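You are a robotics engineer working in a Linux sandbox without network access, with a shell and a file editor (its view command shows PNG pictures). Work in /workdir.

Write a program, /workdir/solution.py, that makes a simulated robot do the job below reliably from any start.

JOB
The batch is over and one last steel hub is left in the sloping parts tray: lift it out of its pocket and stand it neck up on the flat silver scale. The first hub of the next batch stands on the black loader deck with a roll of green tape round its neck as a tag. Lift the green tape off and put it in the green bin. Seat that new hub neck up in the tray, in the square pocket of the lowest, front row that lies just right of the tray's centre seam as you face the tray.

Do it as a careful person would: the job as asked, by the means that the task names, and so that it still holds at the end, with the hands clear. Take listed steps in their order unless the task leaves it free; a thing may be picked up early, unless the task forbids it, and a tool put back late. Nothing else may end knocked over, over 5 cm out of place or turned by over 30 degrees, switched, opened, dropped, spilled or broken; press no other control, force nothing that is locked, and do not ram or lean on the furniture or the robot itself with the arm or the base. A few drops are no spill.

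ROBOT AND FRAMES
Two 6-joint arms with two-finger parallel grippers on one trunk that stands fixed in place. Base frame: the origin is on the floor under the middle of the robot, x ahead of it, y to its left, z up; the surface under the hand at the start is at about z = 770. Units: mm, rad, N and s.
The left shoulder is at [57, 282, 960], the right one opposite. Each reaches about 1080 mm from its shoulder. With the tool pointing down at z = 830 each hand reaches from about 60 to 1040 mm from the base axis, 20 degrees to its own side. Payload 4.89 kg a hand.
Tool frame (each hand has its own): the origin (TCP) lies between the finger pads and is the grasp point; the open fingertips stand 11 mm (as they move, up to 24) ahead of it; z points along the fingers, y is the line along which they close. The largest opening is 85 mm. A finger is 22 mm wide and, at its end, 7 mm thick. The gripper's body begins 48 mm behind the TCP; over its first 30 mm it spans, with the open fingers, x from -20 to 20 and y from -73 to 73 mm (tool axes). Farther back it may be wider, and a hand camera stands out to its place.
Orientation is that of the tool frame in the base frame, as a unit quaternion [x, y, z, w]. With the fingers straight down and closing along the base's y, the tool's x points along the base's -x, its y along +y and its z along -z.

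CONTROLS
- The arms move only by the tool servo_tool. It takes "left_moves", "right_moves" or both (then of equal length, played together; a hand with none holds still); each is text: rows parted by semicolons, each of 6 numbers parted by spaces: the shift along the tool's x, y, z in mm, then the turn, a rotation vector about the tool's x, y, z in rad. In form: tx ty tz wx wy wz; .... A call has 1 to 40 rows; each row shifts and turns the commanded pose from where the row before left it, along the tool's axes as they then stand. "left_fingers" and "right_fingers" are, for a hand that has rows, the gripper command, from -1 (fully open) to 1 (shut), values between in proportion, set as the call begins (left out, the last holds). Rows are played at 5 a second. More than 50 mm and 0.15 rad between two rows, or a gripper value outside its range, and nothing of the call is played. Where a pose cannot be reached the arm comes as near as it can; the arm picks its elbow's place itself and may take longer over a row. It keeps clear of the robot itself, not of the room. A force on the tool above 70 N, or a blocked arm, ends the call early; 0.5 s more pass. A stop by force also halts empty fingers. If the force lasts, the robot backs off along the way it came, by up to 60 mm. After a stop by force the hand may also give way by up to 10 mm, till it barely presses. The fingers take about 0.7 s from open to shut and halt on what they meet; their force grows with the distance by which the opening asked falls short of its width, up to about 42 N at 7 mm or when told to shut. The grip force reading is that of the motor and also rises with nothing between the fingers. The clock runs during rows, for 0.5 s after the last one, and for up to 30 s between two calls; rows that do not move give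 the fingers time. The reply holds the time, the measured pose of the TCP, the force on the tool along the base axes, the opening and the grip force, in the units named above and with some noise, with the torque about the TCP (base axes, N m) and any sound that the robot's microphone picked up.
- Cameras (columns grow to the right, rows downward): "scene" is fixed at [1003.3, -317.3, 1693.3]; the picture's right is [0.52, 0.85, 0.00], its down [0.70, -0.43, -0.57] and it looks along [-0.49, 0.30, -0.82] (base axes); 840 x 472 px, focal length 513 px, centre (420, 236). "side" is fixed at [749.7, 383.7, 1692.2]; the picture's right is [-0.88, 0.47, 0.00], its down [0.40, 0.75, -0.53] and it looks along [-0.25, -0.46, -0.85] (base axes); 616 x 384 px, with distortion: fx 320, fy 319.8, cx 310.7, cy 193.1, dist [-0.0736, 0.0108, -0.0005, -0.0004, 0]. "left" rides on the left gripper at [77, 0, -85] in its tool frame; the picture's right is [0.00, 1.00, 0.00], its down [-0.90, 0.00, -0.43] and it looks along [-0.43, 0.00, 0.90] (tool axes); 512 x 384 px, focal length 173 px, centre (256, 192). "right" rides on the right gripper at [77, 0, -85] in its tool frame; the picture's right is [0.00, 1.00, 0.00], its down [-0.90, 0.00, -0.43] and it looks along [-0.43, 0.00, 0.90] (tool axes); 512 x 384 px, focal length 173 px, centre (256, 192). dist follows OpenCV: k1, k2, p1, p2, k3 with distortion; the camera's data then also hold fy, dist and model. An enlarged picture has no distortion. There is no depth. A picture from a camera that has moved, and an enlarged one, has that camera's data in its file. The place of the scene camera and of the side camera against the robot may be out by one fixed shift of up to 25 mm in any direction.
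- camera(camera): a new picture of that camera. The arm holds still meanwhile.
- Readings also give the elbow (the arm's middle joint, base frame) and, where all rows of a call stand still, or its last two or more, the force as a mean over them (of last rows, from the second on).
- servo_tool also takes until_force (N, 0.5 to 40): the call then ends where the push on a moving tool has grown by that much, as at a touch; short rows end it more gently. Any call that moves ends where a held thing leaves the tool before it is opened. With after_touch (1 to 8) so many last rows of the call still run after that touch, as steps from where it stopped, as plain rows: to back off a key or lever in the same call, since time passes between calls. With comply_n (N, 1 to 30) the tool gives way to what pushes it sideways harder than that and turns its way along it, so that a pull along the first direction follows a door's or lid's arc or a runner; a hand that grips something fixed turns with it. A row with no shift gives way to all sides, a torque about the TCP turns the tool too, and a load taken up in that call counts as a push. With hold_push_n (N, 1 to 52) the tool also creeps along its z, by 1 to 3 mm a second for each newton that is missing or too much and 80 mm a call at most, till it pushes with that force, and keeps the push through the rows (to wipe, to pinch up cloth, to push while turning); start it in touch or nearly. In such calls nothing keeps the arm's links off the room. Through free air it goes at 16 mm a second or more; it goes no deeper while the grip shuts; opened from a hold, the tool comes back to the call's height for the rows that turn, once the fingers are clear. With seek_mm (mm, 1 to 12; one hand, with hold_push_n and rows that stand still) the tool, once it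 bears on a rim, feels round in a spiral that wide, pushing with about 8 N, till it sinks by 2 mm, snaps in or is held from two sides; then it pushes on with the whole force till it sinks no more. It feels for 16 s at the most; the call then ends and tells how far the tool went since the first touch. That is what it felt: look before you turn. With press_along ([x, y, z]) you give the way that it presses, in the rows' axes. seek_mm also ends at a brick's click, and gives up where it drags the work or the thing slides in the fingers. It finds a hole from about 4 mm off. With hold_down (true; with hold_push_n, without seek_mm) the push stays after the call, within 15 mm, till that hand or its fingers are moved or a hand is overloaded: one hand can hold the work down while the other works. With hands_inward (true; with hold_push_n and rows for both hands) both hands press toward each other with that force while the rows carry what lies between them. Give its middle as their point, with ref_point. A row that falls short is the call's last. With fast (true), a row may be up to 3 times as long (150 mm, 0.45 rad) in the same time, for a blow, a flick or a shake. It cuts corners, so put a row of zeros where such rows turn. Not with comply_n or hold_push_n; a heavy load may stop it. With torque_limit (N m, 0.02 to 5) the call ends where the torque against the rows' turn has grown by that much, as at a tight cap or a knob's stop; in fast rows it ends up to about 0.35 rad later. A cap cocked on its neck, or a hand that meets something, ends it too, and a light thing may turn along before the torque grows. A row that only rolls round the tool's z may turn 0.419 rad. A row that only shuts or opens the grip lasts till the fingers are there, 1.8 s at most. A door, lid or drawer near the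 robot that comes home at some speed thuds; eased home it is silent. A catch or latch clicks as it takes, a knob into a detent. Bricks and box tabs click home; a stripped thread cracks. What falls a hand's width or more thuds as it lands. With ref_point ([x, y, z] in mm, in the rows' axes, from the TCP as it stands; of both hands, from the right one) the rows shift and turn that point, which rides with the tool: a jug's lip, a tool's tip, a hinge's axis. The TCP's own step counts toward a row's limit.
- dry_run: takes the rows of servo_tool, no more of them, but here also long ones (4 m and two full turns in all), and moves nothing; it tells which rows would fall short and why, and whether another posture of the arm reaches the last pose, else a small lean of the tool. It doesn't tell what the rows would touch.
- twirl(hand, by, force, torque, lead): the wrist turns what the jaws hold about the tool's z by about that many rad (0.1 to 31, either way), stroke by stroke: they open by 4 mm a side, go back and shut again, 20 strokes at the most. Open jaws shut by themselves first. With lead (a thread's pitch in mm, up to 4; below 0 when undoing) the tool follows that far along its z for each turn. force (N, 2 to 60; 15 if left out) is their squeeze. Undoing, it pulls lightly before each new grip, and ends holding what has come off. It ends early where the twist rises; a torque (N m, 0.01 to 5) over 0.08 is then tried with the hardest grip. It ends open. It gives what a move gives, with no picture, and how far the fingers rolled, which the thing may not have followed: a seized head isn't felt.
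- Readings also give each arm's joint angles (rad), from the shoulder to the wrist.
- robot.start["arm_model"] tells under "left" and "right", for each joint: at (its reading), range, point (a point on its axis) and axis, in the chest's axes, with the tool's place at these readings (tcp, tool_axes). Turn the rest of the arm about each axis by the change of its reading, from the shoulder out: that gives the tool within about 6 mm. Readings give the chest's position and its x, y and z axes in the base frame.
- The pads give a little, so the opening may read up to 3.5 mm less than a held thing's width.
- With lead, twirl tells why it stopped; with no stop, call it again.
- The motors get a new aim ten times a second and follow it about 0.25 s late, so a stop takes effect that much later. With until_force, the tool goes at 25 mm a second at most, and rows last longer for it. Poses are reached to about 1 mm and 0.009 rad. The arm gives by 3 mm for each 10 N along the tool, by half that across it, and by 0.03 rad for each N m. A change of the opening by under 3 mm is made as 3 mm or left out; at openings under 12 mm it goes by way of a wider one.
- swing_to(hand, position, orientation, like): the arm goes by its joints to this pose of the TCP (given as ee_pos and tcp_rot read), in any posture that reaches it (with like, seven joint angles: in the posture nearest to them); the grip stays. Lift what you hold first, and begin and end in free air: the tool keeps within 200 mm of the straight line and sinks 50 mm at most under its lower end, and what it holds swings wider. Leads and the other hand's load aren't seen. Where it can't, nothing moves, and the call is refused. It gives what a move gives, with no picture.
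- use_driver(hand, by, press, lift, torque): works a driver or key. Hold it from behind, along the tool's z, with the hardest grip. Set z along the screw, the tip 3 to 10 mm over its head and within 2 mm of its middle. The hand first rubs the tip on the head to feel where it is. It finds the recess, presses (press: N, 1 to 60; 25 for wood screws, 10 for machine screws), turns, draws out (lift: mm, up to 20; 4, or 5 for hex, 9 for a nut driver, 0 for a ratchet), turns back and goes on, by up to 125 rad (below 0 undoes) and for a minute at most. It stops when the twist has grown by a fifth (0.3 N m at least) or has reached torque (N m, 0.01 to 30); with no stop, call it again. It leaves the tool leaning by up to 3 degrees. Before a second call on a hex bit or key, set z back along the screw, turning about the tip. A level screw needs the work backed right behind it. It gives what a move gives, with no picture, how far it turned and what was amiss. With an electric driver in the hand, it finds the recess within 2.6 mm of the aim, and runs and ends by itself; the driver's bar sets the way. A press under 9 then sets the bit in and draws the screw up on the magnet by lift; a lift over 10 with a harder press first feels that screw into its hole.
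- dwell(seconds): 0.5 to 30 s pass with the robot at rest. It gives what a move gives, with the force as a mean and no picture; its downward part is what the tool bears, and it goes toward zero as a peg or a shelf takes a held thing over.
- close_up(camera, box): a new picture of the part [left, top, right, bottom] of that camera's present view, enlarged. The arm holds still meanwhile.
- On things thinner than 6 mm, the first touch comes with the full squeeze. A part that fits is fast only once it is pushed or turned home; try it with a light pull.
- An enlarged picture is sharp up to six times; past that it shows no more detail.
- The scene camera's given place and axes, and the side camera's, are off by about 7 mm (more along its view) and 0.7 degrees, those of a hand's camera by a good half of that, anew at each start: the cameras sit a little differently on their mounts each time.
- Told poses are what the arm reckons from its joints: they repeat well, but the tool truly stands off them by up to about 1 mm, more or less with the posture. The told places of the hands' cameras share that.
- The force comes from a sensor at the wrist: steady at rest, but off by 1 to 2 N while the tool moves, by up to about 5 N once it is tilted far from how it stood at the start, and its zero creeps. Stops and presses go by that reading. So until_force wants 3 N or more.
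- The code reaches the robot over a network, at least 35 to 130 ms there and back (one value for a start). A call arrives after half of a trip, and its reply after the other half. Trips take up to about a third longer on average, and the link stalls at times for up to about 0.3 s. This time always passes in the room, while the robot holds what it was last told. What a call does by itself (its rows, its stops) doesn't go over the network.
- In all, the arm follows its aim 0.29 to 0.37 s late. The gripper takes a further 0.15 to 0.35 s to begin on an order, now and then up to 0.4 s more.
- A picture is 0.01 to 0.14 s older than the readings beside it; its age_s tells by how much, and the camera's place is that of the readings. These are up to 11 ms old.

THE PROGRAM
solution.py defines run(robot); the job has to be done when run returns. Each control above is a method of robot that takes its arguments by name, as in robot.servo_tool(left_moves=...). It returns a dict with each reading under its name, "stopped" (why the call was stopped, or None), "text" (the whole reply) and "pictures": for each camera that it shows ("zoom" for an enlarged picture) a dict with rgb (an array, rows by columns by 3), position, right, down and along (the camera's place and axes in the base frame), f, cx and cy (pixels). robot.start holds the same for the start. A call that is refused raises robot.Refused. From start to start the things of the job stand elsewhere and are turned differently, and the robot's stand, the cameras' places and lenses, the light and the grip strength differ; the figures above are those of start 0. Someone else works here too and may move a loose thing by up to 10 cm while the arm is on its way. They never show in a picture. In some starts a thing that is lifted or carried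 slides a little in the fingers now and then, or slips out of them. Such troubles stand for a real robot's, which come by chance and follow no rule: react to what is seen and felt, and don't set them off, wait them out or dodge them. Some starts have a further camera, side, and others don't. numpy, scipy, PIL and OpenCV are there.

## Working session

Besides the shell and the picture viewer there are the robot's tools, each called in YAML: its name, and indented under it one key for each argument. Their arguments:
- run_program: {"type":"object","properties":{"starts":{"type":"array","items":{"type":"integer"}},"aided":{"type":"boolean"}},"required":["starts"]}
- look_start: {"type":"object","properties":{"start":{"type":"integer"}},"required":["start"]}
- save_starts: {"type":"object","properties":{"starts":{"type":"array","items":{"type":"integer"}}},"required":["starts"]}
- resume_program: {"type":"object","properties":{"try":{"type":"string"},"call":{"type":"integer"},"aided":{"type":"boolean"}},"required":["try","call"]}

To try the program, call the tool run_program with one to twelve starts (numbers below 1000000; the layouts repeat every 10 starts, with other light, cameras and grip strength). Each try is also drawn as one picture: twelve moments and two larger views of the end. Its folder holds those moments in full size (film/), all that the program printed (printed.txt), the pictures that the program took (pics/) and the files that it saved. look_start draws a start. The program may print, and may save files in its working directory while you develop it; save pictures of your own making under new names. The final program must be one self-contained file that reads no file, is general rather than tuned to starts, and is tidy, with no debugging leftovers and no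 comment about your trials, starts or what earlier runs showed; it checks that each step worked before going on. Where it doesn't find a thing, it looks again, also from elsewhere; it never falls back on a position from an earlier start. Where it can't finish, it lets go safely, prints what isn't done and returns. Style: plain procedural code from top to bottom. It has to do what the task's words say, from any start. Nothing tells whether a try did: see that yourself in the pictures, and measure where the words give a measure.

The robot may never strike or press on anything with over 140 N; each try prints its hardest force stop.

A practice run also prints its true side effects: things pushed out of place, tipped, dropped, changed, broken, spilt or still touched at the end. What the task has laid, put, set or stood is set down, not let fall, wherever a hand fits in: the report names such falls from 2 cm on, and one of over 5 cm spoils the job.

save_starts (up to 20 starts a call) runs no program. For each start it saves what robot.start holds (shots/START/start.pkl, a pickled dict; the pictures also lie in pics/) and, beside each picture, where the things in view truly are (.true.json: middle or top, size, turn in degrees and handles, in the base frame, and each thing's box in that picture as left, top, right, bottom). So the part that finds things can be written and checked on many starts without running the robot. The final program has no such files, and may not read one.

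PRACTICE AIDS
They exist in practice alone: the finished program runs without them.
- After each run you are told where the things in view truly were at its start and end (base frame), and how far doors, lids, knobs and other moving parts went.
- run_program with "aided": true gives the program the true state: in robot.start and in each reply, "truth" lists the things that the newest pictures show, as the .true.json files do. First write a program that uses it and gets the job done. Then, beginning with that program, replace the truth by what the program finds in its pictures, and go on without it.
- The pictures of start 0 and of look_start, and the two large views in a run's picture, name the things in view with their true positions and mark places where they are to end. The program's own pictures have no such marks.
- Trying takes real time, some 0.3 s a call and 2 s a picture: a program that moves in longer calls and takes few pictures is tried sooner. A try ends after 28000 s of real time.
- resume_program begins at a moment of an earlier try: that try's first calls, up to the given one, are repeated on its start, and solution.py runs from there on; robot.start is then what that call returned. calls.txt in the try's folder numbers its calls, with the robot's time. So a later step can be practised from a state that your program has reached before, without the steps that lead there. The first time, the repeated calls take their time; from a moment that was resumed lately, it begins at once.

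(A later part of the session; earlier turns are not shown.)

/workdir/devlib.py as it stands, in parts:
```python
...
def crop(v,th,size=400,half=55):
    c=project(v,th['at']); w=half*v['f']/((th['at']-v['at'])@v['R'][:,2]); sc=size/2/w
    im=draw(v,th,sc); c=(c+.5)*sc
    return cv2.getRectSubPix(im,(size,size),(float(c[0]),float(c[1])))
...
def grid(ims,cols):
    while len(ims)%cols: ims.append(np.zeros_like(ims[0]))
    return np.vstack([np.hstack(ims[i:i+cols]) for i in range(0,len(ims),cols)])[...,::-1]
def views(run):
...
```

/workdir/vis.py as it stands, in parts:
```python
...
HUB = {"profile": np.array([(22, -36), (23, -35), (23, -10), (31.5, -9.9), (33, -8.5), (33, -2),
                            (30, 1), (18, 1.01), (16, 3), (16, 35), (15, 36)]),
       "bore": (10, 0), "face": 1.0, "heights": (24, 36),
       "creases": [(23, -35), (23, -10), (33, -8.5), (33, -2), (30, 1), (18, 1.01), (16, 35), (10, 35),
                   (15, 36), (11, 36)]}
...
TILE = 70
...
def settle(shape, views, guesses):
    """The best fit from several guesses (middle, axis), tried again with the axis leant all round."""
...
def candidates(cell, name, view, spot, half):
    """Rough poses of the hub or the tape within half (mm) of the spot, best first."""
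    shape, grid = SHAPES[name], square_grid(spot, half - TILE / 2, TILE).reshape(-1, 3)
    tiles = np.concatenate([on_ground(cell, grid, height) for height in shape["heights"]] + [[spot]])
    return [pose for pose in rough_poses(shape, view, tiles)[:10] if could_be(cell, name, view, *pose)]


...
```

resume_program:
  try: "runs/015_start33"
  call: 157

```text
start 33: the program ran to its end; ended at 315 s after 4 calls; force stops 0; side effects: hub tipped; hub was dropped, not set down; picture: runs/016_start33/film.png
truly, at the start (base frame, mm): steel hub middle [827.0, 266.0, 866.0], turned 180.0 degrees; parts scale pan top [528.0, 180.0, 788.0], turned -90.0 degrees; insulating tape middle [560.0, -30.0, 816.0], turned -90.0 degrees; green parts bin middle [504.0, -290.0, 810.0], turned 62.0 degrees; steel hub middle [560.0, -30.0, 806.0], turned -90.0 degrees; middle front tray pocket top [839.0, 54.0, 832.0], turned -46.0 degrees; red bore plug middle [480.0, 360.0, 787.0], turned -90.0 degrees; parts scale tare button middle [424.0, 125.0, 789.0], slid to -0.0 (shut 0.0, open 2.0)
truly, at the end (base frame, mm): steel hub middle [526.0, 485.0, 804.0], turned -173.0 degrees; parts scale pan top [528.0, 180.0, 788.0], turned -90.0 degrees; insulating tape middle [560.0, -30.0, 816.0], turned -90.0 degrees; green parts bin middle [504.0, -290.0, 810.0], turned 62.0 degrees; steel hub middle [560.0, -30.0, 806.0], turned -90.0 degrees; middle front tray pocket top [839.0, 54.0, 832.0], turned -46.0 degrees; red bore plug middle [480.0, 360.0, 787.0], turned -90.0 degrees; parts scale middle [510.0, 180.0, 779.0], turned -90.0 degrees; parts scale tare button middle [424.0, 125.0, 789.0], slid to -0.0 (shut 0.0, open 2.0)
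truly, parts that move: parts scale tare button slides from 0 (shut) to 2 (open) mm: -0 at the start, -0 to -0 on the way, -0 at the end
left [480.3, 380.2, 1128.7] [-0.001, 1.0, 0.001, 0.003] [-29.0, 392.1, 1375.0] [-0.229, -0.22, 0.0, 1.803, 1.588, 1.571, -0.227]
right [871.8, -430.4, 1018.9] [0.003, 1.0, 0.0, -0.002] [366.0, -468.1, 1251.0] [-0.178, 0.815, 0.0, 0.73, 1.541, 1.571, -0.173]
```

```bash
cd /workdir && python - <<'E'
import cv2,glob,numpy as np
I=[cv2.imread(f'runs/016_start33/{c}.png') for c in ('scene','side','right')]
I=[cv2.resize(i,(int(i.shape[1]*440/i.shape[0]),440)) for i in I if i is not None]
cv2.imwrite('v/a.png',np.hstack(I))
E
```

```text
(no output)
```

View /workdir/v/a.png

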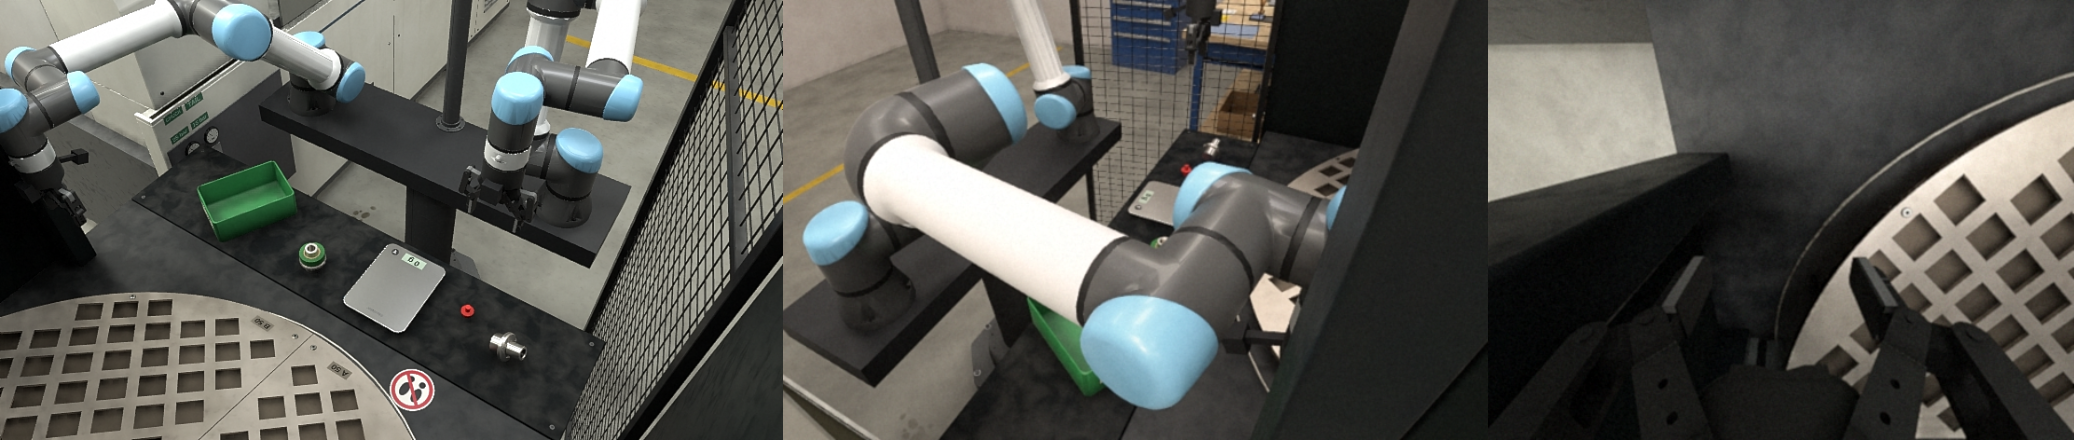

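```bash
cd /workdir && cat > t11.py <<'E'
from devlib import *
for v in views('015_start33'):
    if 780<v['time']<875 or 200<v['time']<222: print(v['time'],v['hand'],v['half'],v['tool'][0].round(),v['tool'][1][:,2],v['tool'][1][:,1])
E
python t11.py
```

```text
204.3 left 175 [ 482.  379. 1017.] [ 0.01 -0.   -1.  ] [0. 1. 0.]
216.3 left 90 [378. 596. 924.] [-0. -0. -1.] [ 0.  1. -0.]
219.6 left 90 [380. 424. 924.] [-0.01  0.   -1.  ] [-0.01  1.    0.  ]
784.5 left 175 [ 482.  381. 1019.] [ 0.  0. -1.] [0.01 1.   0.  ]
797.9 left 90 [378. 599. 921.] [-0. -0. -1.] [-0.  1. -0.]
801.4 left 90 [379. 430. 921.] [ 0.  0. -1.] [-0.  1.  0.]
806.3 left 90 [561. 572. 936.] [ 0. -0. -1.] [0.01 1.   0.  ]
809.9 left 90 [563. 399. 936.] [ 0.  0. -1.] [-0.01  1.   -0.  ]
817.4 left 60 [527. 514. 887.] [-0.01 -0.09 -1.  ] [-0.99  0.11  0.  ]
821.3 left 60 [527. 509. 826.] [-0.01 -0.08 -1.  ] [-0.99  0.11  0.  ]
829.5 left 75 [528. 515. 856.] [-0.01 -0.09 -1.  ] [-0.99  0.11 -0.  ]
834.1 left 75 [527. 508. 855.] [ 0.05  0.57 -0.82] [-0.99  0.11  0.01]
835.8 left 75 [531. 507. 860.] [ 0.05  0.57 -0.82] [-0.99  0.11  0.01]
847.3 left 0.0 [530. 181. 998.] [ 0.  0. -1.] [0. 1. 0.]
851.4 left 90 [569. 600. 937.] [ 0. -0. -1.] [-0.  1. -0.]
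854.7 left 90 [567. 432. 938.] [-0. -0. -1.] [ 0.  1. -0.]
862.5 left 60 [530. 517. 894.] [-0.01  0.   -1.  ] [-1.   -0.    0.01]
866.5 left 60 [530. 517. 833.] [ 0.01  0.   -1.  ] [-1.    0.   -0.01]
874.4 left 75 [531. 516. 852.] [-0.01  0.   -1.  ] [-1.   -0.    0.01]
```

resume_program:
  try: "runs/015_start33"
  call: 311

```text
start 33: the program ran to its end; ended at 673 s after 4 calls; force stops 0; side effects: hub tipped; hub was dropped, not set down; picture: runs/017_start33/film.png
truly, at the start (base frame, mm): steel hub middle [827.0, 266.0, 866.0], turned 180.0 degrees; parts scale pan top [528.0, 180.0, 788.0], turned -90.0 degrees; insulating tape middle [560.0, -30.0, 816.0], turned -90.0 degrees; green parts bin middle [504.0, -290.0, 810.0], turned 62.0 degrees; steel hub middle [560.0, -30.0, 806.0], turned -90.0 degrees; middle front tray pocket top [839.0, 54.0, 832.0], turned -46.0 degrees; red bore plug middle [480.0, 360.0, 787.0], turned -90.0 degrees; parts scale tare button middle [424.0, 125.0, 789.0], slid to -0.0 (shut 0.0, open 2.0)
truly, at the end (base frame, mm): steel hub middle [526.0, 485.0, 804.0], turned -173.0 degrees; parts scale pan top [528.0, 180.0, 788.0], turned -90.0 degrees; insulating tape middle [560.0, -30.0, 816.0], turned -90.0 degrees; green parts bin middle [504.0, -290.0, 810.0], turned 62.0 degrees; steel hub middle [560.0, -30.0, 806.0], turned -90.0 degrees; middle front tray pocket top [839.0, 54.0, 832.0], turned -46.0 degrees; red bore plug middle [480.0, 360.0, 787.0], turned -90.0 degrees; parts scale middle [510.0, 180.0, 779.0], turned -90.0 degrees
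truly, parts that move: parts scale tare button slides from 0 (shut) to 2 (open) mm: -0 at the start, -0 to -0 on the way, -0 at the end
left [385.1, 585.8, 917.5] [0.0, 1.0, -0.003, 0.002] [8.0, 350.1, 1376.0] [-0.852, -0.208, 0.0, 2.363, 2.154, 1.564, -0.852]
right [480.1, -379.6, 1130.3] [0.0, 1.0, 0.001, 0.0] [-28.0, -392.0, 1375.0] [-0.229, -0.218, 0.0, 1.796, 1.578, 1.569, -0.229]
```

```bash
cd /workdir && grep -E "^(204|420|43.|44.|659|784) lookout|^81. borne" runs/015_start33/log.txt | sed "s/[][(){]//g; s/  */ /g" | cut -c1-170; cat > t11.py <<'E'
from devlib import *
V=[v for v in views('015_start33') if v['half']==175 and abs(v['time']-204.3)<1]
v=V[0]; cell=v['cell']; spot=v['spot']
t0=time.time();C=candidates(cell,'old hub',v,spot,3.5*TILE); print(time.time()-t0)
t0=time.time();C=candidates(cell,'old hub',v,spot,3.5*TILE); print(time.time()-t0)
ims=[]
for c in C[:4]:
    t0=time.time(); f=settle(HUB,[v],[c]); print(c,f,time.time()-t0); f['shape']=HUB; ims.append(crop(v,f,380))
cv2.imwrite('v/a.png',grid(ims,4))
E
python t11.py
```

```text
204 lookout old hub 464.15 380.03 769.22 523.23, 485.19, 804.67, 0.31, 523.23, 485.19, 804.67, 0.31, 340.34, 509.81, 793.43, 0.4, 352.16, 511.95, 776.22, 0.25
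430 lookout old hub 464.15 380.03 769.22 523.21, 484.87, 805.05, 0.31, 523.2 , 484.85, 805.05, 0.31, 339.51, 511.75, 788.4 , 0.4, 369.43, 512.58, 790.93, 0.17
659 lookout old hub 464.15 380.03 769.22 523.11, 485.06, 804.79, 0.34, 523.12, 485.05, 804.8 , 0.33, 341.14, 518.47, 785.85, 0.37, 362.31, 501.13, 795.42, 0.26
784 lookout old hub 464.15 380.03 769.22 522.87, 485.01, 805.1 , 0.35, 522.88, 485.01, 805.1 , 0.35, 339.87, 513.82, 790.12, 0.39, 354.09, 509.92, 783.2 , 0.25
810 borne out 0.56 0.53
817 borne out 0.52
6.083164215087891
3.6733996868133545
(array([522.07, 484.27, 807.8 ]), array([0.16, 0.95, 0.29])) {'at': array([523.23, 485.19, 804.67]), 'axis': array([0.1 , 0.93, 0.35]), 'score': 0.31240841952990256} 0.18909454345703125
(array([529.51, 491.38, 789.77]), array([0.11, 0.86, 0.49])) {'at': array([523.23, 485.19, 804.67]), 'axis': array([0.1 , 0.93, 0.35]), 'score': 0.3124007246095661} 0.18648982048034668
(array([343.59, 508.43, 794.63]), array([ 0.3 , -0.73, -0.62])) {'at': array([340.34, 509.81, 793.43]), 'axis': array([ 0.15, -0.56, -0.82]), 'score': 0.4014080839930496} 0.1835777759552002
(array([355.75, 505.14, 789.86]), array([ 0.23, -0.5 ,  0.84])) {'at': array([352.16, 511.95, 776.22]), 'axis': array([ 0.15, -0.09,  0.98]), 'score': 0.25195493465683305} 0.22241783142089844
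```

View /workdir/v/a.png

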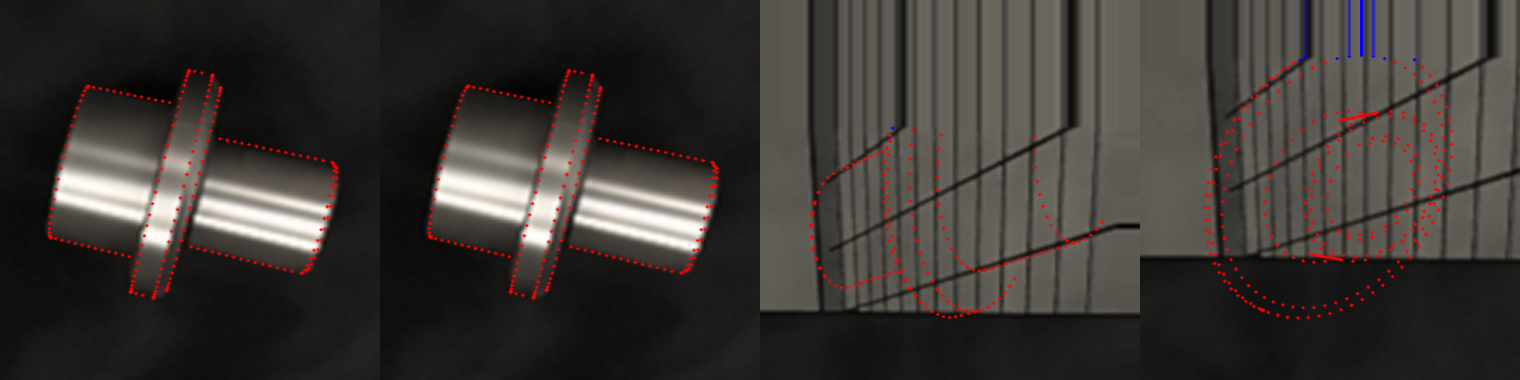

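```bash
cd /workdir && ls && wc -l src/*.py && cat build.sh mk.sh ed.py sum.sh && cat src/a_head.py src/b_geom.py
```

```text
build.sh
cases.pkl
collect.py
dev.py
devlib.py
ed.py
lib0.py
mk.sh
mont.py
o1.txt
o2.txt
pics
r1.pkl
r2.pkl
runs
scen.txt
shots
solution.py
src
start0
sum.sh
t1.py
t10.py
t11.py
t2.py
t3.py
t4.py
t5.py
t6.py
t7.py
t8.py
t9.py
t_dims.py
t_rect.py
t_tray.py
tests
v
vis.py
   68 src/a_head.py
  138 src/b_geom.py
  163 src/c_tray.py
  161 src/d_round.py
   71 src/e_flat.py
  193 src/f_move.py
  208 src/g_look.py
  257 src/h_handle.py
  141 src/i_job.py
   20 src/z_log.py
 1420 total
cat src/[a-z]_*.py > ${1:-vis.py}
sh build.sh; cat vis.py $@ > solution.py
def sub(f,a,b):
    f='src/'+f
    s=open(f).read()
    assert s.count(a)==1,(f,a,s.count(a))
    open(f,'w').write(s.replace(a,b))
for d in runs/$1*; do echo == $d; grep -E "DROP|MISHAP|inspect|ways|seated|pocket" $d/log.txt | grep -v -E "'score': 0\.[0-3]" | sed "s/'at': //; s/'axis': //; s/, 'score'.*//; s/inspect //; s/[][(){]//g; s/  */ /g" | cut -c1-90 | grep -A${2:-3} -E "DROP|MISHAP" | grep -v -E "injected|^--"; done
"""Hub change: old hub to the scale, tape tag to the bin, new hub into the tray.

Lengths are in mm and places are in the base frame unless a name says otherwise.
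"""
from itertools import product

import cv2
import numpy as np
from scipy.ndimage import gaussian_filter1d, map_coordinates, maximum_filter
from scipy.optimize import least_squares
from scipy.sparse import lil_matrix
from scipy.spatial.transform import Rotation

UP = np.array([0.0, 0.0, 1.0])
DOWN = np.diag([-1.0, 1.0, -1.0])
PARKED = {"left": np.array([480.0, 380.0, 1130.0]), "right": np.array([480.0, -380.0, 1130.0])}

# The tray: two mirrored plates, each with a lattice of square pockets set corner down.
POCKET = 49.8
POCKET_DEPTH = 14.0
STEP = 50.0
PITCH = STEP * np.sqrt(2)
SEAM_MARGIN = 6.0
TRAY_RADIUS = 545.0
TRAY_FRONT = 103.0
TRAY_OVER_DECK = 75.5
TARGET_POCKET = (-1, 0)

# The deck's near right and far left corners, from the tray's origin.
DECK = np.array([[-465.0, -710.0], [600.0, 540.0]])

# Round things, as (radius, height over the middle): outer profile, bore, and visible creases.
# "face" is the height of the face that stands out most from above, and "heights" are those at which
# the middle can come to rest over the ground.
HUB = {"profile": np.array([(22, -36), (23, -35), (23, -10), (31.5, -9.9), (33, -8.5), (33, -2),
                            (30, 1), (18, 1.01), (16, 3), (16, 35), (15, 36)]),
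       "bore": (10, 0), "face": 1.0, "heights": (24, 36),
       "creases": [(23, -35), (23, -10), (33, -8.5), (33, -2), (30, 1), (18, 1.01), (16, 35), (10, 35),
                   (15, 36), (11, 36)]}
TAPE = {"profile": np.array([(31, -9.5), (31, 9.5)]), "bore": (17, -10), "face": 9.5, "heights": (12, 29, 46),
        "creases": [(r, h) for r in (17, 20, 31) for h in (-9.5, 9.5)]}
HUB_HALF = 36.0
HUB_WEIGHT = 7.0

# Rectangular things: length and width, and the height of the top over the deck.
SCALE = {"size": np.array([220.0, 170.0]), "height": 18.0}
BIN = {"size": np.array([220.0, 150.0]), "height": 80.0}
PAN_MIDDLE = np.array([18.0, 0.0, 0.0])
TARE_KEY = np.array([-86.0, -55.0, 0.0])

# A red plug stands on the deck and has to be left alone.
PLUG = {"radius": 17.0, "height": 35.0}

SHAPES = {"old hub": HUB, "new hub": HUB, "tape": TAPE, "scale": SCALE, "bin": BIN}

# Rough search: mm to a cell of an edge pattern, cells across it, edge directions, mm across a tile.
CELL = 2.5
PATCH = 39
BINS = 8
TILE = 70
LEAST_SCORE = 0.4

CARRY_GAP = 18.0
ATTEMPTS = 10


class Mishap(Exception):
    """A step did not go as planned."""


# ---------------------------------------------------------------- geometry and pictures

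def unit(v):
    v = np.asarray(v, float)
    return v / (np.linalg.norm(v, axis=-1, keepdims=True) + 1e-12)


def turn(axis, degrees):
    return Rotation.from_rotvec(unit(axis) * np.radians(degrees)).as_matrix()


def angle(a, b):
    return float(np.degrees(np.arccos(np.clip(unit(a) @ unit(b), -1, 1))))


def across(axis):
    """Two unit vectors at right angles to the axis and to each other."""
    first = unit(np.cross(axis, np.eye(3)[np.argmin(np.abs(axis))]))
    return first, np.cross(axis, first)


def swing(start, end):
    """The shortest turn that takes one direction to another."""
    return turn(np.cross(start, end), angle(start, end))


def square_grid(middle, half, step):
    ticks = np.arange(-half, half + 1, step)
    return middle + np.stack(np.meshgrid(ticks, ticks, [0], indexing="ij"), -1)[:, :, 0]


def as_view(picture, mount=np.zeros(6)):
    """A picture with its camera: place 'at', axes 'R' (columns) and pixel-centre optics."""
    rgb, f = np.ascontiguousarray(picture["rgb"]), float(picture["f"])
    centre = np.array([picture["cx"], picture["cy"]]) - 0.5
    if picture.get("dist") is not None:
        new = np.array([[f, 0, centre[0]], [0, f, centre[1]], [0, 0, 1]])
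        old = new.copy()
        old[1, 1] = picture.get("fy", f)
        rgb = cv2.undistort(rgb, old, np.array(picture["dist"], float), None, new)
    axes = Rotation.from_matrix(np.stack([picture[k] for k in ("right", "down", "along")], 1))
    view = {"rgb": rgb, "f": f, "centre": centre, "hidden": np.zeros(rgb.shape[:2], bool),
            "at": np.array(picture["position"], float), "R": axes.as_matrix(),
            "grey": cv2.GaussianBlur(rgb.astype(np.float32).mean(2), (0, 0), 0.8)}
    return remount(view, mount)


def remount(view, mount):
    """The view with its camera shifted and turned, in its own axes, by a mounting error."""
    return dict(view, at=view["at"] + view["R"] @ mount[:3],
                R=view["R"] @ Rotation.from_rotvec(mount[3:]).as_matrix())


def project(view, points):
    local = (np.asarray(points, float) - view["at"]) @ view["R"]
    return view["centre"] + view["f"] * local[..., :2] / np.maximum(local[..., 2:], 1.0)


def rays(view, pixels):
    flat = (np.asarray(pixels, float) - view["centre"]) / view["f"]
    return np.concatenate([flat, np.ones_like(flat[..., :1])], -1) @ view["R"].T


def on_plane(view, pixels, point, normal):
    ray = rays(view, pixels)
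    return view["at"] + ray * (((point - view["at"]) @ normal) / (ray @ normal))[..., None]


def sample(image, pixels):
    return map_coordinates(image, [pixels[..., 1], pixels[..., 0]], order=1, mode="nearest")


def in_sight(view, pixels):
    """Which pixels lie inside the picture and are not behind the hand."""
    height, width = view["hidden"].shape
    col, row = np.rint(pixels[..., 0]).astype(int), np.rint(pixels[..., 1]).astype(int)
    inside = (col >= 2) & (col < width - 2) & (row >= 2) & (row < height - 2)
    return inside & ~view["hidden"][row.clip(0, height - 1), col.clip(0, width - 1)]


def hide(view, points):
    """Mark the outline round these points as showing nothing of use."""
    mask = view["hidden"].astype(np.uint8)
    hull = cv2.convexHull(project(view, points).clip(-9000, 9000).astype(np.int32))
    view["hidden"] = cv2.fillConvexPoly(mask, hull, 1) > 0


def hand_boxes(opening):
    """The fingers, their links and the gripper's body, as x, y and z ranges in the tool frame."""
    half, tip = opening / 2, finger_reach(opening)
    boxes = [((-21, 21), (-half - 31, half + 31), (-80, -50))]
    for side in (-1, 1):
        boxes.append(((-11.5, 11.5), (side * half, side * (half + 8)), (tip - 45, tip)))
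        boxes.append(((-11.5, 11.5), (side * half, side * (half + 14)), (tip - 45, tip - 22)))
        boxes.append(((-15, 15), (side * half, side * (half + 27)), (-50, tip - 45)))
    return boxes


def hide_hand(view, place, axes, opening):
    for box in hand_boxes(opening):
        hide(view, place + np.array(list(product(*box))) @ axes.T)
    view["hidden"] = maximum_filter(view["hidden"], 2 * int(view["f"] / 100) + 1)


def finger_reach(opening):
    """How far the fingertips stand ahead of the TCP."""
    return float(np.interp(opening, [0, 32, 62, 85], [24, 23, 18.5, 11]))


def edge_search(view, points, tangents, reach):
    """Brightness slopes across the pictures of model edges, within reach (mm) to each side.

    Returns the edges' pixels, their normals, the offsets searched (pixels) and the slopes,
    as relative change of brightness per pixel.
    """
    pixels = project(view, points)
    along = unit(project(view, points + tangents * 0.5) - pixels)
    normals = np.stack([-along[:, 1], along[:, 0]], 1)
    scale = view["f"] / np.median((points - view["at"]) @ view["R"][:, 2])
    span = max(reach * scale, 2.0)
    offsets = np.arange(-np.ceil(span * 2), np.ceil(span * 2) + 1) / 2
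    line = pixels[:, None] + offsets[None, :, None] * normals[:, None]
    shade = sum(sample(view["grey"], line + k * along[:, None]) for k in (-1.5, 0, 1.5)) / 3
    slopes = 2 * gaussian_filter1d(shade, 1.0, axis=1, order=1, mode="nearest")
    return pixels, normals, offsets, slopes / (shade.mean(1, keepdims=True) + 25)


def best_peak(offsets, strength, merit):
    """Offset and height of the peak with most merit in each row, between the samples."""
    rows = np.arange(len(strength))
    peak = np.zeros_like(strength, bool)
    peak[:, 1:-1] = (strength[:, 1:-1] >= strength[:, :-2]) & (strength[:, 1:-1] > strength[:, 2:])
    k = np.argmax(np.where(peak, merit, -1), 1).clip(1, len(offsets) - 2)
    before, top, after = strength[rows, k - 1], strength[rows, k], strength[rows, k + 1]
    shift = (0.5 * (before - after) / np.minimum(before - 2 * top + after, -1e-9)).clip(-1, 1)
    return offsets[k] + shift * (offsets[1] - offsets[0]), np.where(peak[rows, k], top, 0)
```

```bash
cd /workdir && cat src/f_move.py src/g_look.py
```

```text
# ---------------------------------------------------------------- room to move

def ground(cell, points, margin=0.0, without=()):
    """Height of the highest known thing under each point, or within the margin of it."""
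    tray, flat = cell["tray"], np.asarray(points)[..., :2]
    plate = tray["at"][2] - (flat - tray["at"][:2]) @ tray["R"][:2, 2] / tray["R"][2, 2]
    local = (np.concatenate([flat, plate[..., None]], -1) - tray["at"]) @ tray["R"]
    outside = np.hypot(local[..., 0] + TRAY_FRONT - TRAY_RADIUS, local[..., 1]) - TRAY_RADIUS - margin
    height = np.select([outside < 0, outside < 26], [plate, cell["deck"] + 9], cell["deck"])
    for name, thing in cell["things"].items():
        if name in without:
            continue
        offset, top = flat - thing["at"][:2], thing["at"][2]
        if name in ("scale", "bin"):
            beyond = (np.abs(offset @ thing["R"][:2, :2]) - SHAPES[name]["size"] / 2).max(-1)
            under = (beyond < margin) & ((beyond > -6 - margin) | (name == "scale"))
        else:
            under, top = np.linalg.norm(offset, axis=-1) < 38 + margin, top + HUB_HALF
        height = np.where(under, np.maximum(height, top), height)
    for plug in cell["plugs"] if margin else []:
        under = np.linalg.norm(flat - plug[:2], axis=-1) < PLUG["radius"] + margin
        height = np.where(under, np.maximum(height, cell["deck"] + PLUG["height"]), height)
    return height


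def on_ground(cell, points, height=0.0):
    """The places at this height over the deck, the scale or the tray."""
    floor = ground(cell, points, without=[name for name in cell["things"] if name != "scale"])
    return np.concatenate([np.asarray(points)[..., :2], floor[..., None] + height], -1)


def on_deck(cell, points, margin):
    """Which points lie over the deck, at least the margin in from its edges."""
    offset = (points - cell["tray"]["at"])[..., :2]
    return ((offset > DECK[0] + margin) & (offset < DECK[1] - margin)).all(-1)


def deck_middle(cell):
    """The middle of the deck's open part, in front of the tray."""
    return np.r_[cell["tray"]["at"][:2] + [(DECK[0, 0] - TRAY_FRONT) / 2, DECK[:, 1].mean()], cell["deck"]]


def hand_points(opening):
    """Points all through the gripper, its camera and the wrist, in the tool frame."""
    boxes = hand_boxes(opening) + [((-42, 42), (-50, 50), (-150, -80)), ((42, 97), (-22, 22), (-115, -75)),
                                   ((-60, 60), (-60, 60), (-250, -150))]
    return np.concatenate([list(product(*[np.linspace(a, b, 2 + int(abs(b - a) / 11)) for a, b in box]))
                           for box in boxes])


def is_clear(cell, place, axes, openings, without):
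    """True if the hand touches nothing in this pose, at any of these openings."""
    points = place + np.concatenate([hand_points(opening) for opening in openings]) @ axes.T
    aside = points[:, 1] - cell["tray"]["at"][1]
    over_ground = points[:, 2] > ground(cell, points, 3, without) + 1.5
    return bool((over_ground & (aside > DECK[0, 1] + 60) & (aside < DECK[1, 1] - 30)).all())


def tool_axes(along, roll):
    """The tool's axes when it points along this direction, rolled by so many degrees."""
    return swing(-UP, along) @ turn(UP, roll) @ DOWN


def leaning(out, left, roll):
    """The tool's axes when it points so many degrees out and to the left of straight down."""
    return tool_axes(turn([1, 0, 0], left) @ turn([0, 1, 0], -out) @ -UP, roll)


def between(start, end, step):
    """Poses from one pose to another. The turn never winds the wrist past its half turn."""
    spins = [Rotation.from_matrix(axes @ DOWN).as_rotvec() for _, axes in (start, end)]
    count = int(max(np.linalg.norm(end[0] - start[0]) / step, np.linalg.norm(spins[1] - spins[0]) / 0.14)) + 1
    return [(start[0] + (end[0] - start[0]) * share,
             Rotation.from_rotvec(spins[0] + (spins[1] - spins[0]) * share).as_matrix() @ DOWN)
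            for share in np.arange(1, count + 1) / count]


def route(cell, start, end, body, gap, step, without=()):
    """Poses from start to end that keep the body (points in the tool frame) a gap over everything."""
    path = [start] + between(start, end, step)
    places = np.array([place for place, _ in path])
    offsets = np.array([body @ axes.T for _, axes in path])
    needed = (ground(cell, places[:, None] + offsets, step / 2, without) - offsets[..., 2]).max(1) + gap
    needed = np.maximum(needed, places[:, 2].min())
    needed[[0, -1]] = np.maximum(needed[[0, -1]], places[[0, -1], 2])
    places[:, 2] = (needed - 0.8 * np.linalg.norm(places[:, None, :2] - places[:, :2], axis=2)).max(1)
    corners = [start] + [(place, axes) for place, (_, axes) in zip(places, path)] + [end]
    return [pose for a, b in zip(corners, corners[1:]) if np.linalg.norm(a[0] - b[0]) + np.abs(a[1] - b[1]).sum() > 0.01
            for pose in between(a, b, min(1.5 * step, 48))] or [end]


# ---------------------------------------------------------------- the arms

def tool_pose(cell, hand):
    now = cell["now"]
    return np.array(now[hand + "_ee_pos"], float), Rotation.from_quat(now[hand + "_tcp_rot"]).as_matrix()


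def opening_of(cell, hand):
    return cell["now"][hand + "_gripper_width"]


def other_hand(hand):
    return "right" if hand == "left" else "left"


def serves(hand, place, beyond=100):
    """True if the place is on the hand's own side, or at most so far beyond the robot's middle."""
    return np.sign(PARKED[hand][1]) * place[..., 1] > -beyond


def hand_for(place, hand="left"):
    return hand if serves(hand, place) else other_hand(hand)


def as_rows(start, path):
    rows = [np.r_[axes.T @ (to_place - place), Rotation.from_matrix(axes.T @ to_axes).as_rotvec()]
            for (place, axes), (to_place, to_axes) in zip([start] + path, path)]
    return "; ".join(" ".join(f"{value:.4f}" for value in row) for row in rows)


def in_reach(cell, hand, path):
    thinned = path[::-(len(path) // 30 + 1)][::-1]
    reply = cell["robot"].dry_run(**{hand + "_moves": as_rows(tool_pose(cell, hand), thinned)})
    return "fall short" not in reply["text"]


def play(cell, hand, path, **options):
    """Run the hand along the poses. Returns True if a touch that was asked for ended the move."""
    path = path + path[-1:] * 2
    for first in range(0, len(path), 40):
        rows = as_rows(tool_pose(cell, hand), path[first:first + 40])
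        cell["now"] = cell["robot"].servo_tool(**{hand + "_moves": rows}, **options)
        stopped = cell["now"]["stopped"]
        note_load(cell, hand)
        if stopped and "as much as was asked" in stopped:
            return True
        if stopped:
            raise Mishap(f"the {hand} arm was stopped ({stopped})")
    return False


def note_load(cell, hand):
    """Keep track of where a held thing is, and notice if it has left the fingers."""
    load = cell["load"]
    if load and load["hand"] == hand:
        place, axes = tool_pose(cell, hand)
        cell["things"][load["name"]] = {"at": place + axes @ load["at"], "axis": axes @ load["axis"]}
        if opening_of(cell, hand) < load["width"] - 8 or "left the tool" in (cell["now"]["stopped"] or ""):
            cell["things"][load["name"]]["at"] = on_ground(cell, place, SHAPES[load["name"]]["heights"][0])
            cell["load"] = None
            raise Mishap(f"the {load['name']} slipped out of the fingers")


def move(cell, hand, place, axes, step=20.0, **options):
    """Go straight to the pose."""
    return play(cell, hand, between(tool_pose(cell, hand), (place, axes), step), **options)


def fingers(cell, hand, opening):
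    cell["now"] = cell["robot"].servo_tool(**{hand + "_moves": "; ".join(["0 0 0 0 0 0"] * 3),
                                              hand + "_fingers": float(np.clip(1 - opening / 42.5, -1, 1))})


def park(cell, hand):
    """Lift the empty hand, straight up at first as far as it can, and take it out of the way."""
    start, end = tool_pose(cell, hand), (PARKED[hand], DOWN)
    if np.linalg.norm(start[0] - end[0]) < 20:
        return
    for share in (1, 0.6, 0.3, 0):
        raised = (start[0] + share * max(end[0][2] - 110 - start[0][2], 0) * UP, start[1])
        path = between(start, raised, 45) + between(raised, end, 45)
        if in_reach(cell, hand, path):
            play(cell, hand, path)
            break
    if np.linalg.norm(tool_pose(cell, hand)[0] - end[0]) > 20:
        raise Mishap(f"the {hand} hand cannot get out of the way")


def travel(cell, hand, goals, onward=()):
    """Take the empty hand to the first of the goal poses that is in reach. False if none is.

    onward holds a shift for each goal that the hand must be able to make from there.
    """
    park(cell, other_hand(hand))
    for goal, shift in zip(goals, onward or [np.zeros(3)] * len(goals)):
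        path = route(cell, tool_pose(cell, hand), goal, hand_points(85)[::7], 85, 32, SHAPES.keys() - {"bin", "scale"})
        if serves(hand, goal[0], 200) and in_reach(cell, hand, path + [(goal[0] + shift, goal[1])]):
            play(cell, hand, path)
            return True
    return False


# ---------------------------------------------------------------- looking

def hand_camera(cell, hand):
    """The hand's camera in the tool frame, from the readings and the picture of the start."""
    view, (place, axes) = as_view(cell["now"]["pictures"][hand]), tool_pose(cell, hand)
    return dict(view, at=(view["at"] - place) @ axes, R=axes.T @ view["R"])


def picture(cell, hand, spot=None, half=0.0):
    """A new picture from the hand: all of it, or enlarged to half (mm) on each side of the spot."""
    place, axes = tool_pose(cell, hand)
    if spot is None:
        shot = cell["robot"].camera(camera=hand)["pictures"][hand]
    else:
        camera, local = cell["cameras"][hand], (spot - place) @ axes
        size = np.array(camera["hidden"].shape[::-1])
        span = np.clip(half * camera["f"] / max((local - camera["at"]) @ camera["R"][:, 2], 50), 40, size[1] / 2)
        span = span * size / size[1]
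        middle = np.clip(project(camera, local), span, size - span)
        box = [int(edge) for edge in np.r_[middle - span, middle + span]]
        shot = cell["robot"].close_up(camera=hand, box=box)["pictures"]["zoom"]
    view = dict(as_view(shot, cell["mounts"].get(hand, np.zeros(6))), hand=hand)
    hide_hand(view, place, axes, opening_of(cell, hand))
    return view


def aim(cell, hand, spot, distance, attitudes, aside=0.0):
    """Put the hand's camera at a distance from the spot, in the first of the attitudes that is in reach."""
    sight = unit([-0.18, aside, 1]) * distance + cell["cameras"][hand]["at"]
    return travel(cell, hand, [(spot - axes @ sight, axes) for axes in attitudes])


def look_down(cell, hand, spot, distance, aside=0.0):
    lean = 15 if on_ground(cell, spot)[2] > cell["deck"] + 30 else 0
    attitudes = [leaning(out, 0, roll) for out, roll in ((lean, 0), (25, 0), (25, 60), (25, -60), (40, 0))]
    return aim(cell, hand, spot, distance, attitudes, aside)


def sightings(cell):
    """Rough frames of the tray: from the fixed cameras, then from the hands in several poses."""
    for name in ("scene", "side"):
        if name in cell["robot"].start["pictures"]:
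            yield find_tray(as_view(cell["robot"].camera(camera=name)["pictures"][name]))
    for (out, inward), hand in product(((25, 0.3), (35, 0.1), (15, 0.5), (30, 0.7)), PARKED):
        park(cell, other_hand(hand))
        move(cell, hand, PARKED[hand] * [1.3, inward, 1], leaning(out, 0, 0), 45)
        yield find_tray(picture(cell, hand))


def measure_tray(cell, tray):
    """Measure the tray's frame and the hand cameras' mounts from close pictures. False if that fails."""
    views = []
    for hand, out, left, roll, y in (("left", 15, 0, 90, 0), ("left", 15, -32, 0, 0), ("left", 15, 28, 0, 0),
                                     ("left", 15, 0, -80, 0), ("right", 25, 0, 40, -100), ("right", 25, 30, 0, -100)):
        cell["tray"], cell["deck"] = tray, tray["at"][2] - TRAY_OVER_DECK
        spot = from_tray(tray, [35, y, 0])
        if aim(cell, hand, spot, 250, [leaning(out + more, left, roll) for more in (0, 10, 20)]):
            if not views:
                tray = find_tray(picture(cell, hand)) or tray
            views.append(picture(cell, hand, spot, 160))
    if len(views) < 4 or {view["hand"] for view in views} != set(PARKED):
        return False
    tray, mounts, misfit = calibrate(tray, views)
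    log("tray", tray["at"], misfit, mounts)
    if misfit < 0.45:
        cell.update(tray=tray, deck=tray["at"][2] - TRAY_OVER_DECK, mounts=mounts)
    return misfit < 0.45


def note_plugs(cell, view):
    """Bring the places of small red things up to date, as far as this picture shows the deck."""
    level = deck_middle(cell) + PLUG["height"] / 2 * UP
    unseen = [at for at in cell["plugs"] if not in_sight(view, project(view, at + 30 * ring(UP, 6))).all()]
    seen = [at for at in patches(view, 0, level, 620, 15, 60) if on_ground(cell, at)[2] == cell["deck"]]
    cell["plugs"] = unseen + seen


def survey(cell):
    """Measure the tray, and note roughly what stands where on the deck."""
    for hand in PARKED:
        park(cell, hand)
    overviews = [picture(cell, hand) for hand in PARKED]
    if not any(tray and measure_tray(cell, tray) for tray in sightings(cell)):
        raise Mishap("the tray's pockets could not be measured")
    things = cell["things"]
    middle = deck_middle(cell)
    overviews = [remount(view, cell["mounts"][view["hand"]]) for view in overviews]
    for name in ("scale", "bin"):
        boxes = [find_box(SHAPES[name], view, middle + SHAPES[name]["height"] * UP, 520) for view in overviews]
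        boxes = [box for box in boxes if box and on_deck(cell, box["at"], 50)]
        if boxes:
            things[name] = best_of(boxes)
    for view in overviews:
        if "bin" in things:
            corners = np.array(list(product((-1, 1), (-1, 1), (-1, 0)))) * [*BIN["size"] / 2 + 8, BIN["height"]]
            hide(view, things["bin"]["at"] + corners @ things["bin"]["R"].T)
        for at in patches(view, 1, middle + 48 * UP, 520, 45, 110):
            if "tape" not in things and on_ground(cell, at)[2] == cell["deck"]:
                things["tape"], things["new hub"] = {"at": at, "axis": UP}, {"at": at - 10 * UP, "axis": UP}
        note_plugs(cell, view)
    log("survey", {name: thing["at"] for name, thing in things.items()})


def lookouts(cell, near):
    """Places to look at in a search: the likely one, then the deck and the tray's front from there on."""
    spots = [cell["tray"]["at"] + [x, y, 0] for x, y in product((-370, -160, 50), (-540, -270, 0, 270))]
    spots += [cell["tray"]["at"] + [220, y, 0] for y in (-150, 150)]
    return [on_ground(cell, spot) for spot in [near] + sorted(spots, key=lambda spot: np.linalg.norm(spot - near))]


def locate_box(cell, name):
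    """Find the scale or the bin from straight above."""
    shape, things = SHAPES[name], cell["things"]
    near = things[name]["at"] if name in things else deck_middle(cell)
    things.pop(name, None)
    for spot in lookouts(cell, near):
        spot = np.r_[spot[:2], cell["deck"] + shape["height"]]
        for _ in range(3):
            hand = hand_for(spot)
            if not look_down(cell, hand, spot, 300):
                break
            view = picture(cell, hand)
            box = find_box(shape, view, spot, 300)
            if box and box["score"] > 0.6 and np.linalg.norm(box["at"] - spot) < 110:
                things[name] = box
                log(name, box["at"], box["yaw"], box["goal"])
                return
            hints = [box["at"]] if box else patches(view, 1, spot, 400, 120, 450) if shape is BIN else []
            if not hints or not on_deck(cell, hints[0], 20):
                break
            spot = hints[0]
    raise Mishap(f"the {name} is not to be found")


def could_be(cell, name, view, at, axis):
    """False if what is seen there is the other hub, or has the wrong colour."""
    if name == "tape":
        return wears_green(view, at, axis)
    other = cell["things"].get("new hub" if name == "old hub" else "old hub")
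    if other and np.linalg.norm(np.cross(other["at"] - at, unit(at - view["at"]))) < 30:
        return False
    return name == "new hub" or not wears_green(view, at + 10 * axis, axis)


def candidates(cell, name, view, spot, half):
    """Rough poses of the hub or the tape within half (mm) of the spot, best first."""
    shape, grid = SHAPES[name], square_grid(spot, half - TILE / 2, TILE).reshape(-1, 3)
    tiles = np.concatenate([on_ground(cell, grid, height) for height in shape["heights"]] + [[spot]])
    return [pose for pose in rough_poses(shape, view, tiles)[:10] if could_be(cell, name, view, *pose)]


def inspect(cell, name, hand, spot):
    """Measure the hub or the tape near the spot in two close pictures. Returns it, or None."""
    views, poses = [], []
    for aside in (-0.4, 0.4):
        if not look_down(cell, hand, spot, 235, aside):
            return None
        views.append(picture(cell, hand, spot, 90))
        poses.append(candidates(cell, name, views[-1], spot, TILE)[:2])
        if not any(poses):
            return None
    guesses = poses[0] + poses[1]
    if all(poses):
        # One picture leaves the distance open; it is where the two lines of sight cross.
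        lines = unit([found[0][0] - view["at"] for found, view in zip(poses, views)])
        off_line = [np.eye(3) - np.outer(line, line) for line in lines]
        crossing = np.linalg.solve(sum(off_line), sum(off @ view["at"] for off, view in zip(off_line, views)))
        guesses += [(crossing, found[0][1]) for found in poses]
    thing = settle(SHAPES[name], views, guesses)
    log("inspect", name, hand, thing)
    if is_borne_out(SHAPES[name], views, thing) and could_be(cell, name, views[1], thing["at"], thing["axis"]):
        note_plugs(cell, views[1])
        return thing
    return None


def search(cell, name, near):
    """Look over the deck and the tray for a hub or the tape. Returns it, or None."""
    for spot in lookouts(cell, near):
        if not look_down(cell, hand_for(spot), spot, 340):
            continue
        view = picture(cell, hand_for(spot), spot, 175)
        fits = [settle(SHAPES[name], [view], [pose]) for pose in candidates(cell, name, view, spot, 3.5 * TILE)[:4]]
        log("lookout", name, spot, [(fit["at"], round(fit["score"], 2)) for fit in fits])
        for fit in sorted(fits, key=lambda fit: -fit["score"])[:2]:
            if fit["score"] > 0.8 * LEAST_SCORE:
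                thing = inspect(cell, name, hand_for(fit["at"]), fit["at"])
                if thing:
                    return thing
    return None


def locate(cell, name, hand):
    """Find a hub or the tape where it was last, or else by a search from there on."""
    known = cell["things"].get(name)
    thing = known and inspect(cell, name, hand_for(known["at"], hand), known["at"])
    likely = cell["tray"]["at"] if name == "old hub" else deck_middle(cell)
    thing = thing or search(cell, name, known["at"] if known else likely)
    if not thing:
        raise Mishap(f"the {name} is not to be found")
    if angle(thing["axis"], UP) < 4:
        thing["axis"] = UP
    cell["things"][name] = thing
    if name == "tape" and abs(thing["at"][2] - cell["deck"] - 46) < 8 and angle(thing["axis"], UP) < 10:
        cell["things"]["new hub"] = {"at": thing["at"] - 10 * UP, "axis": UP}
    return thing
```

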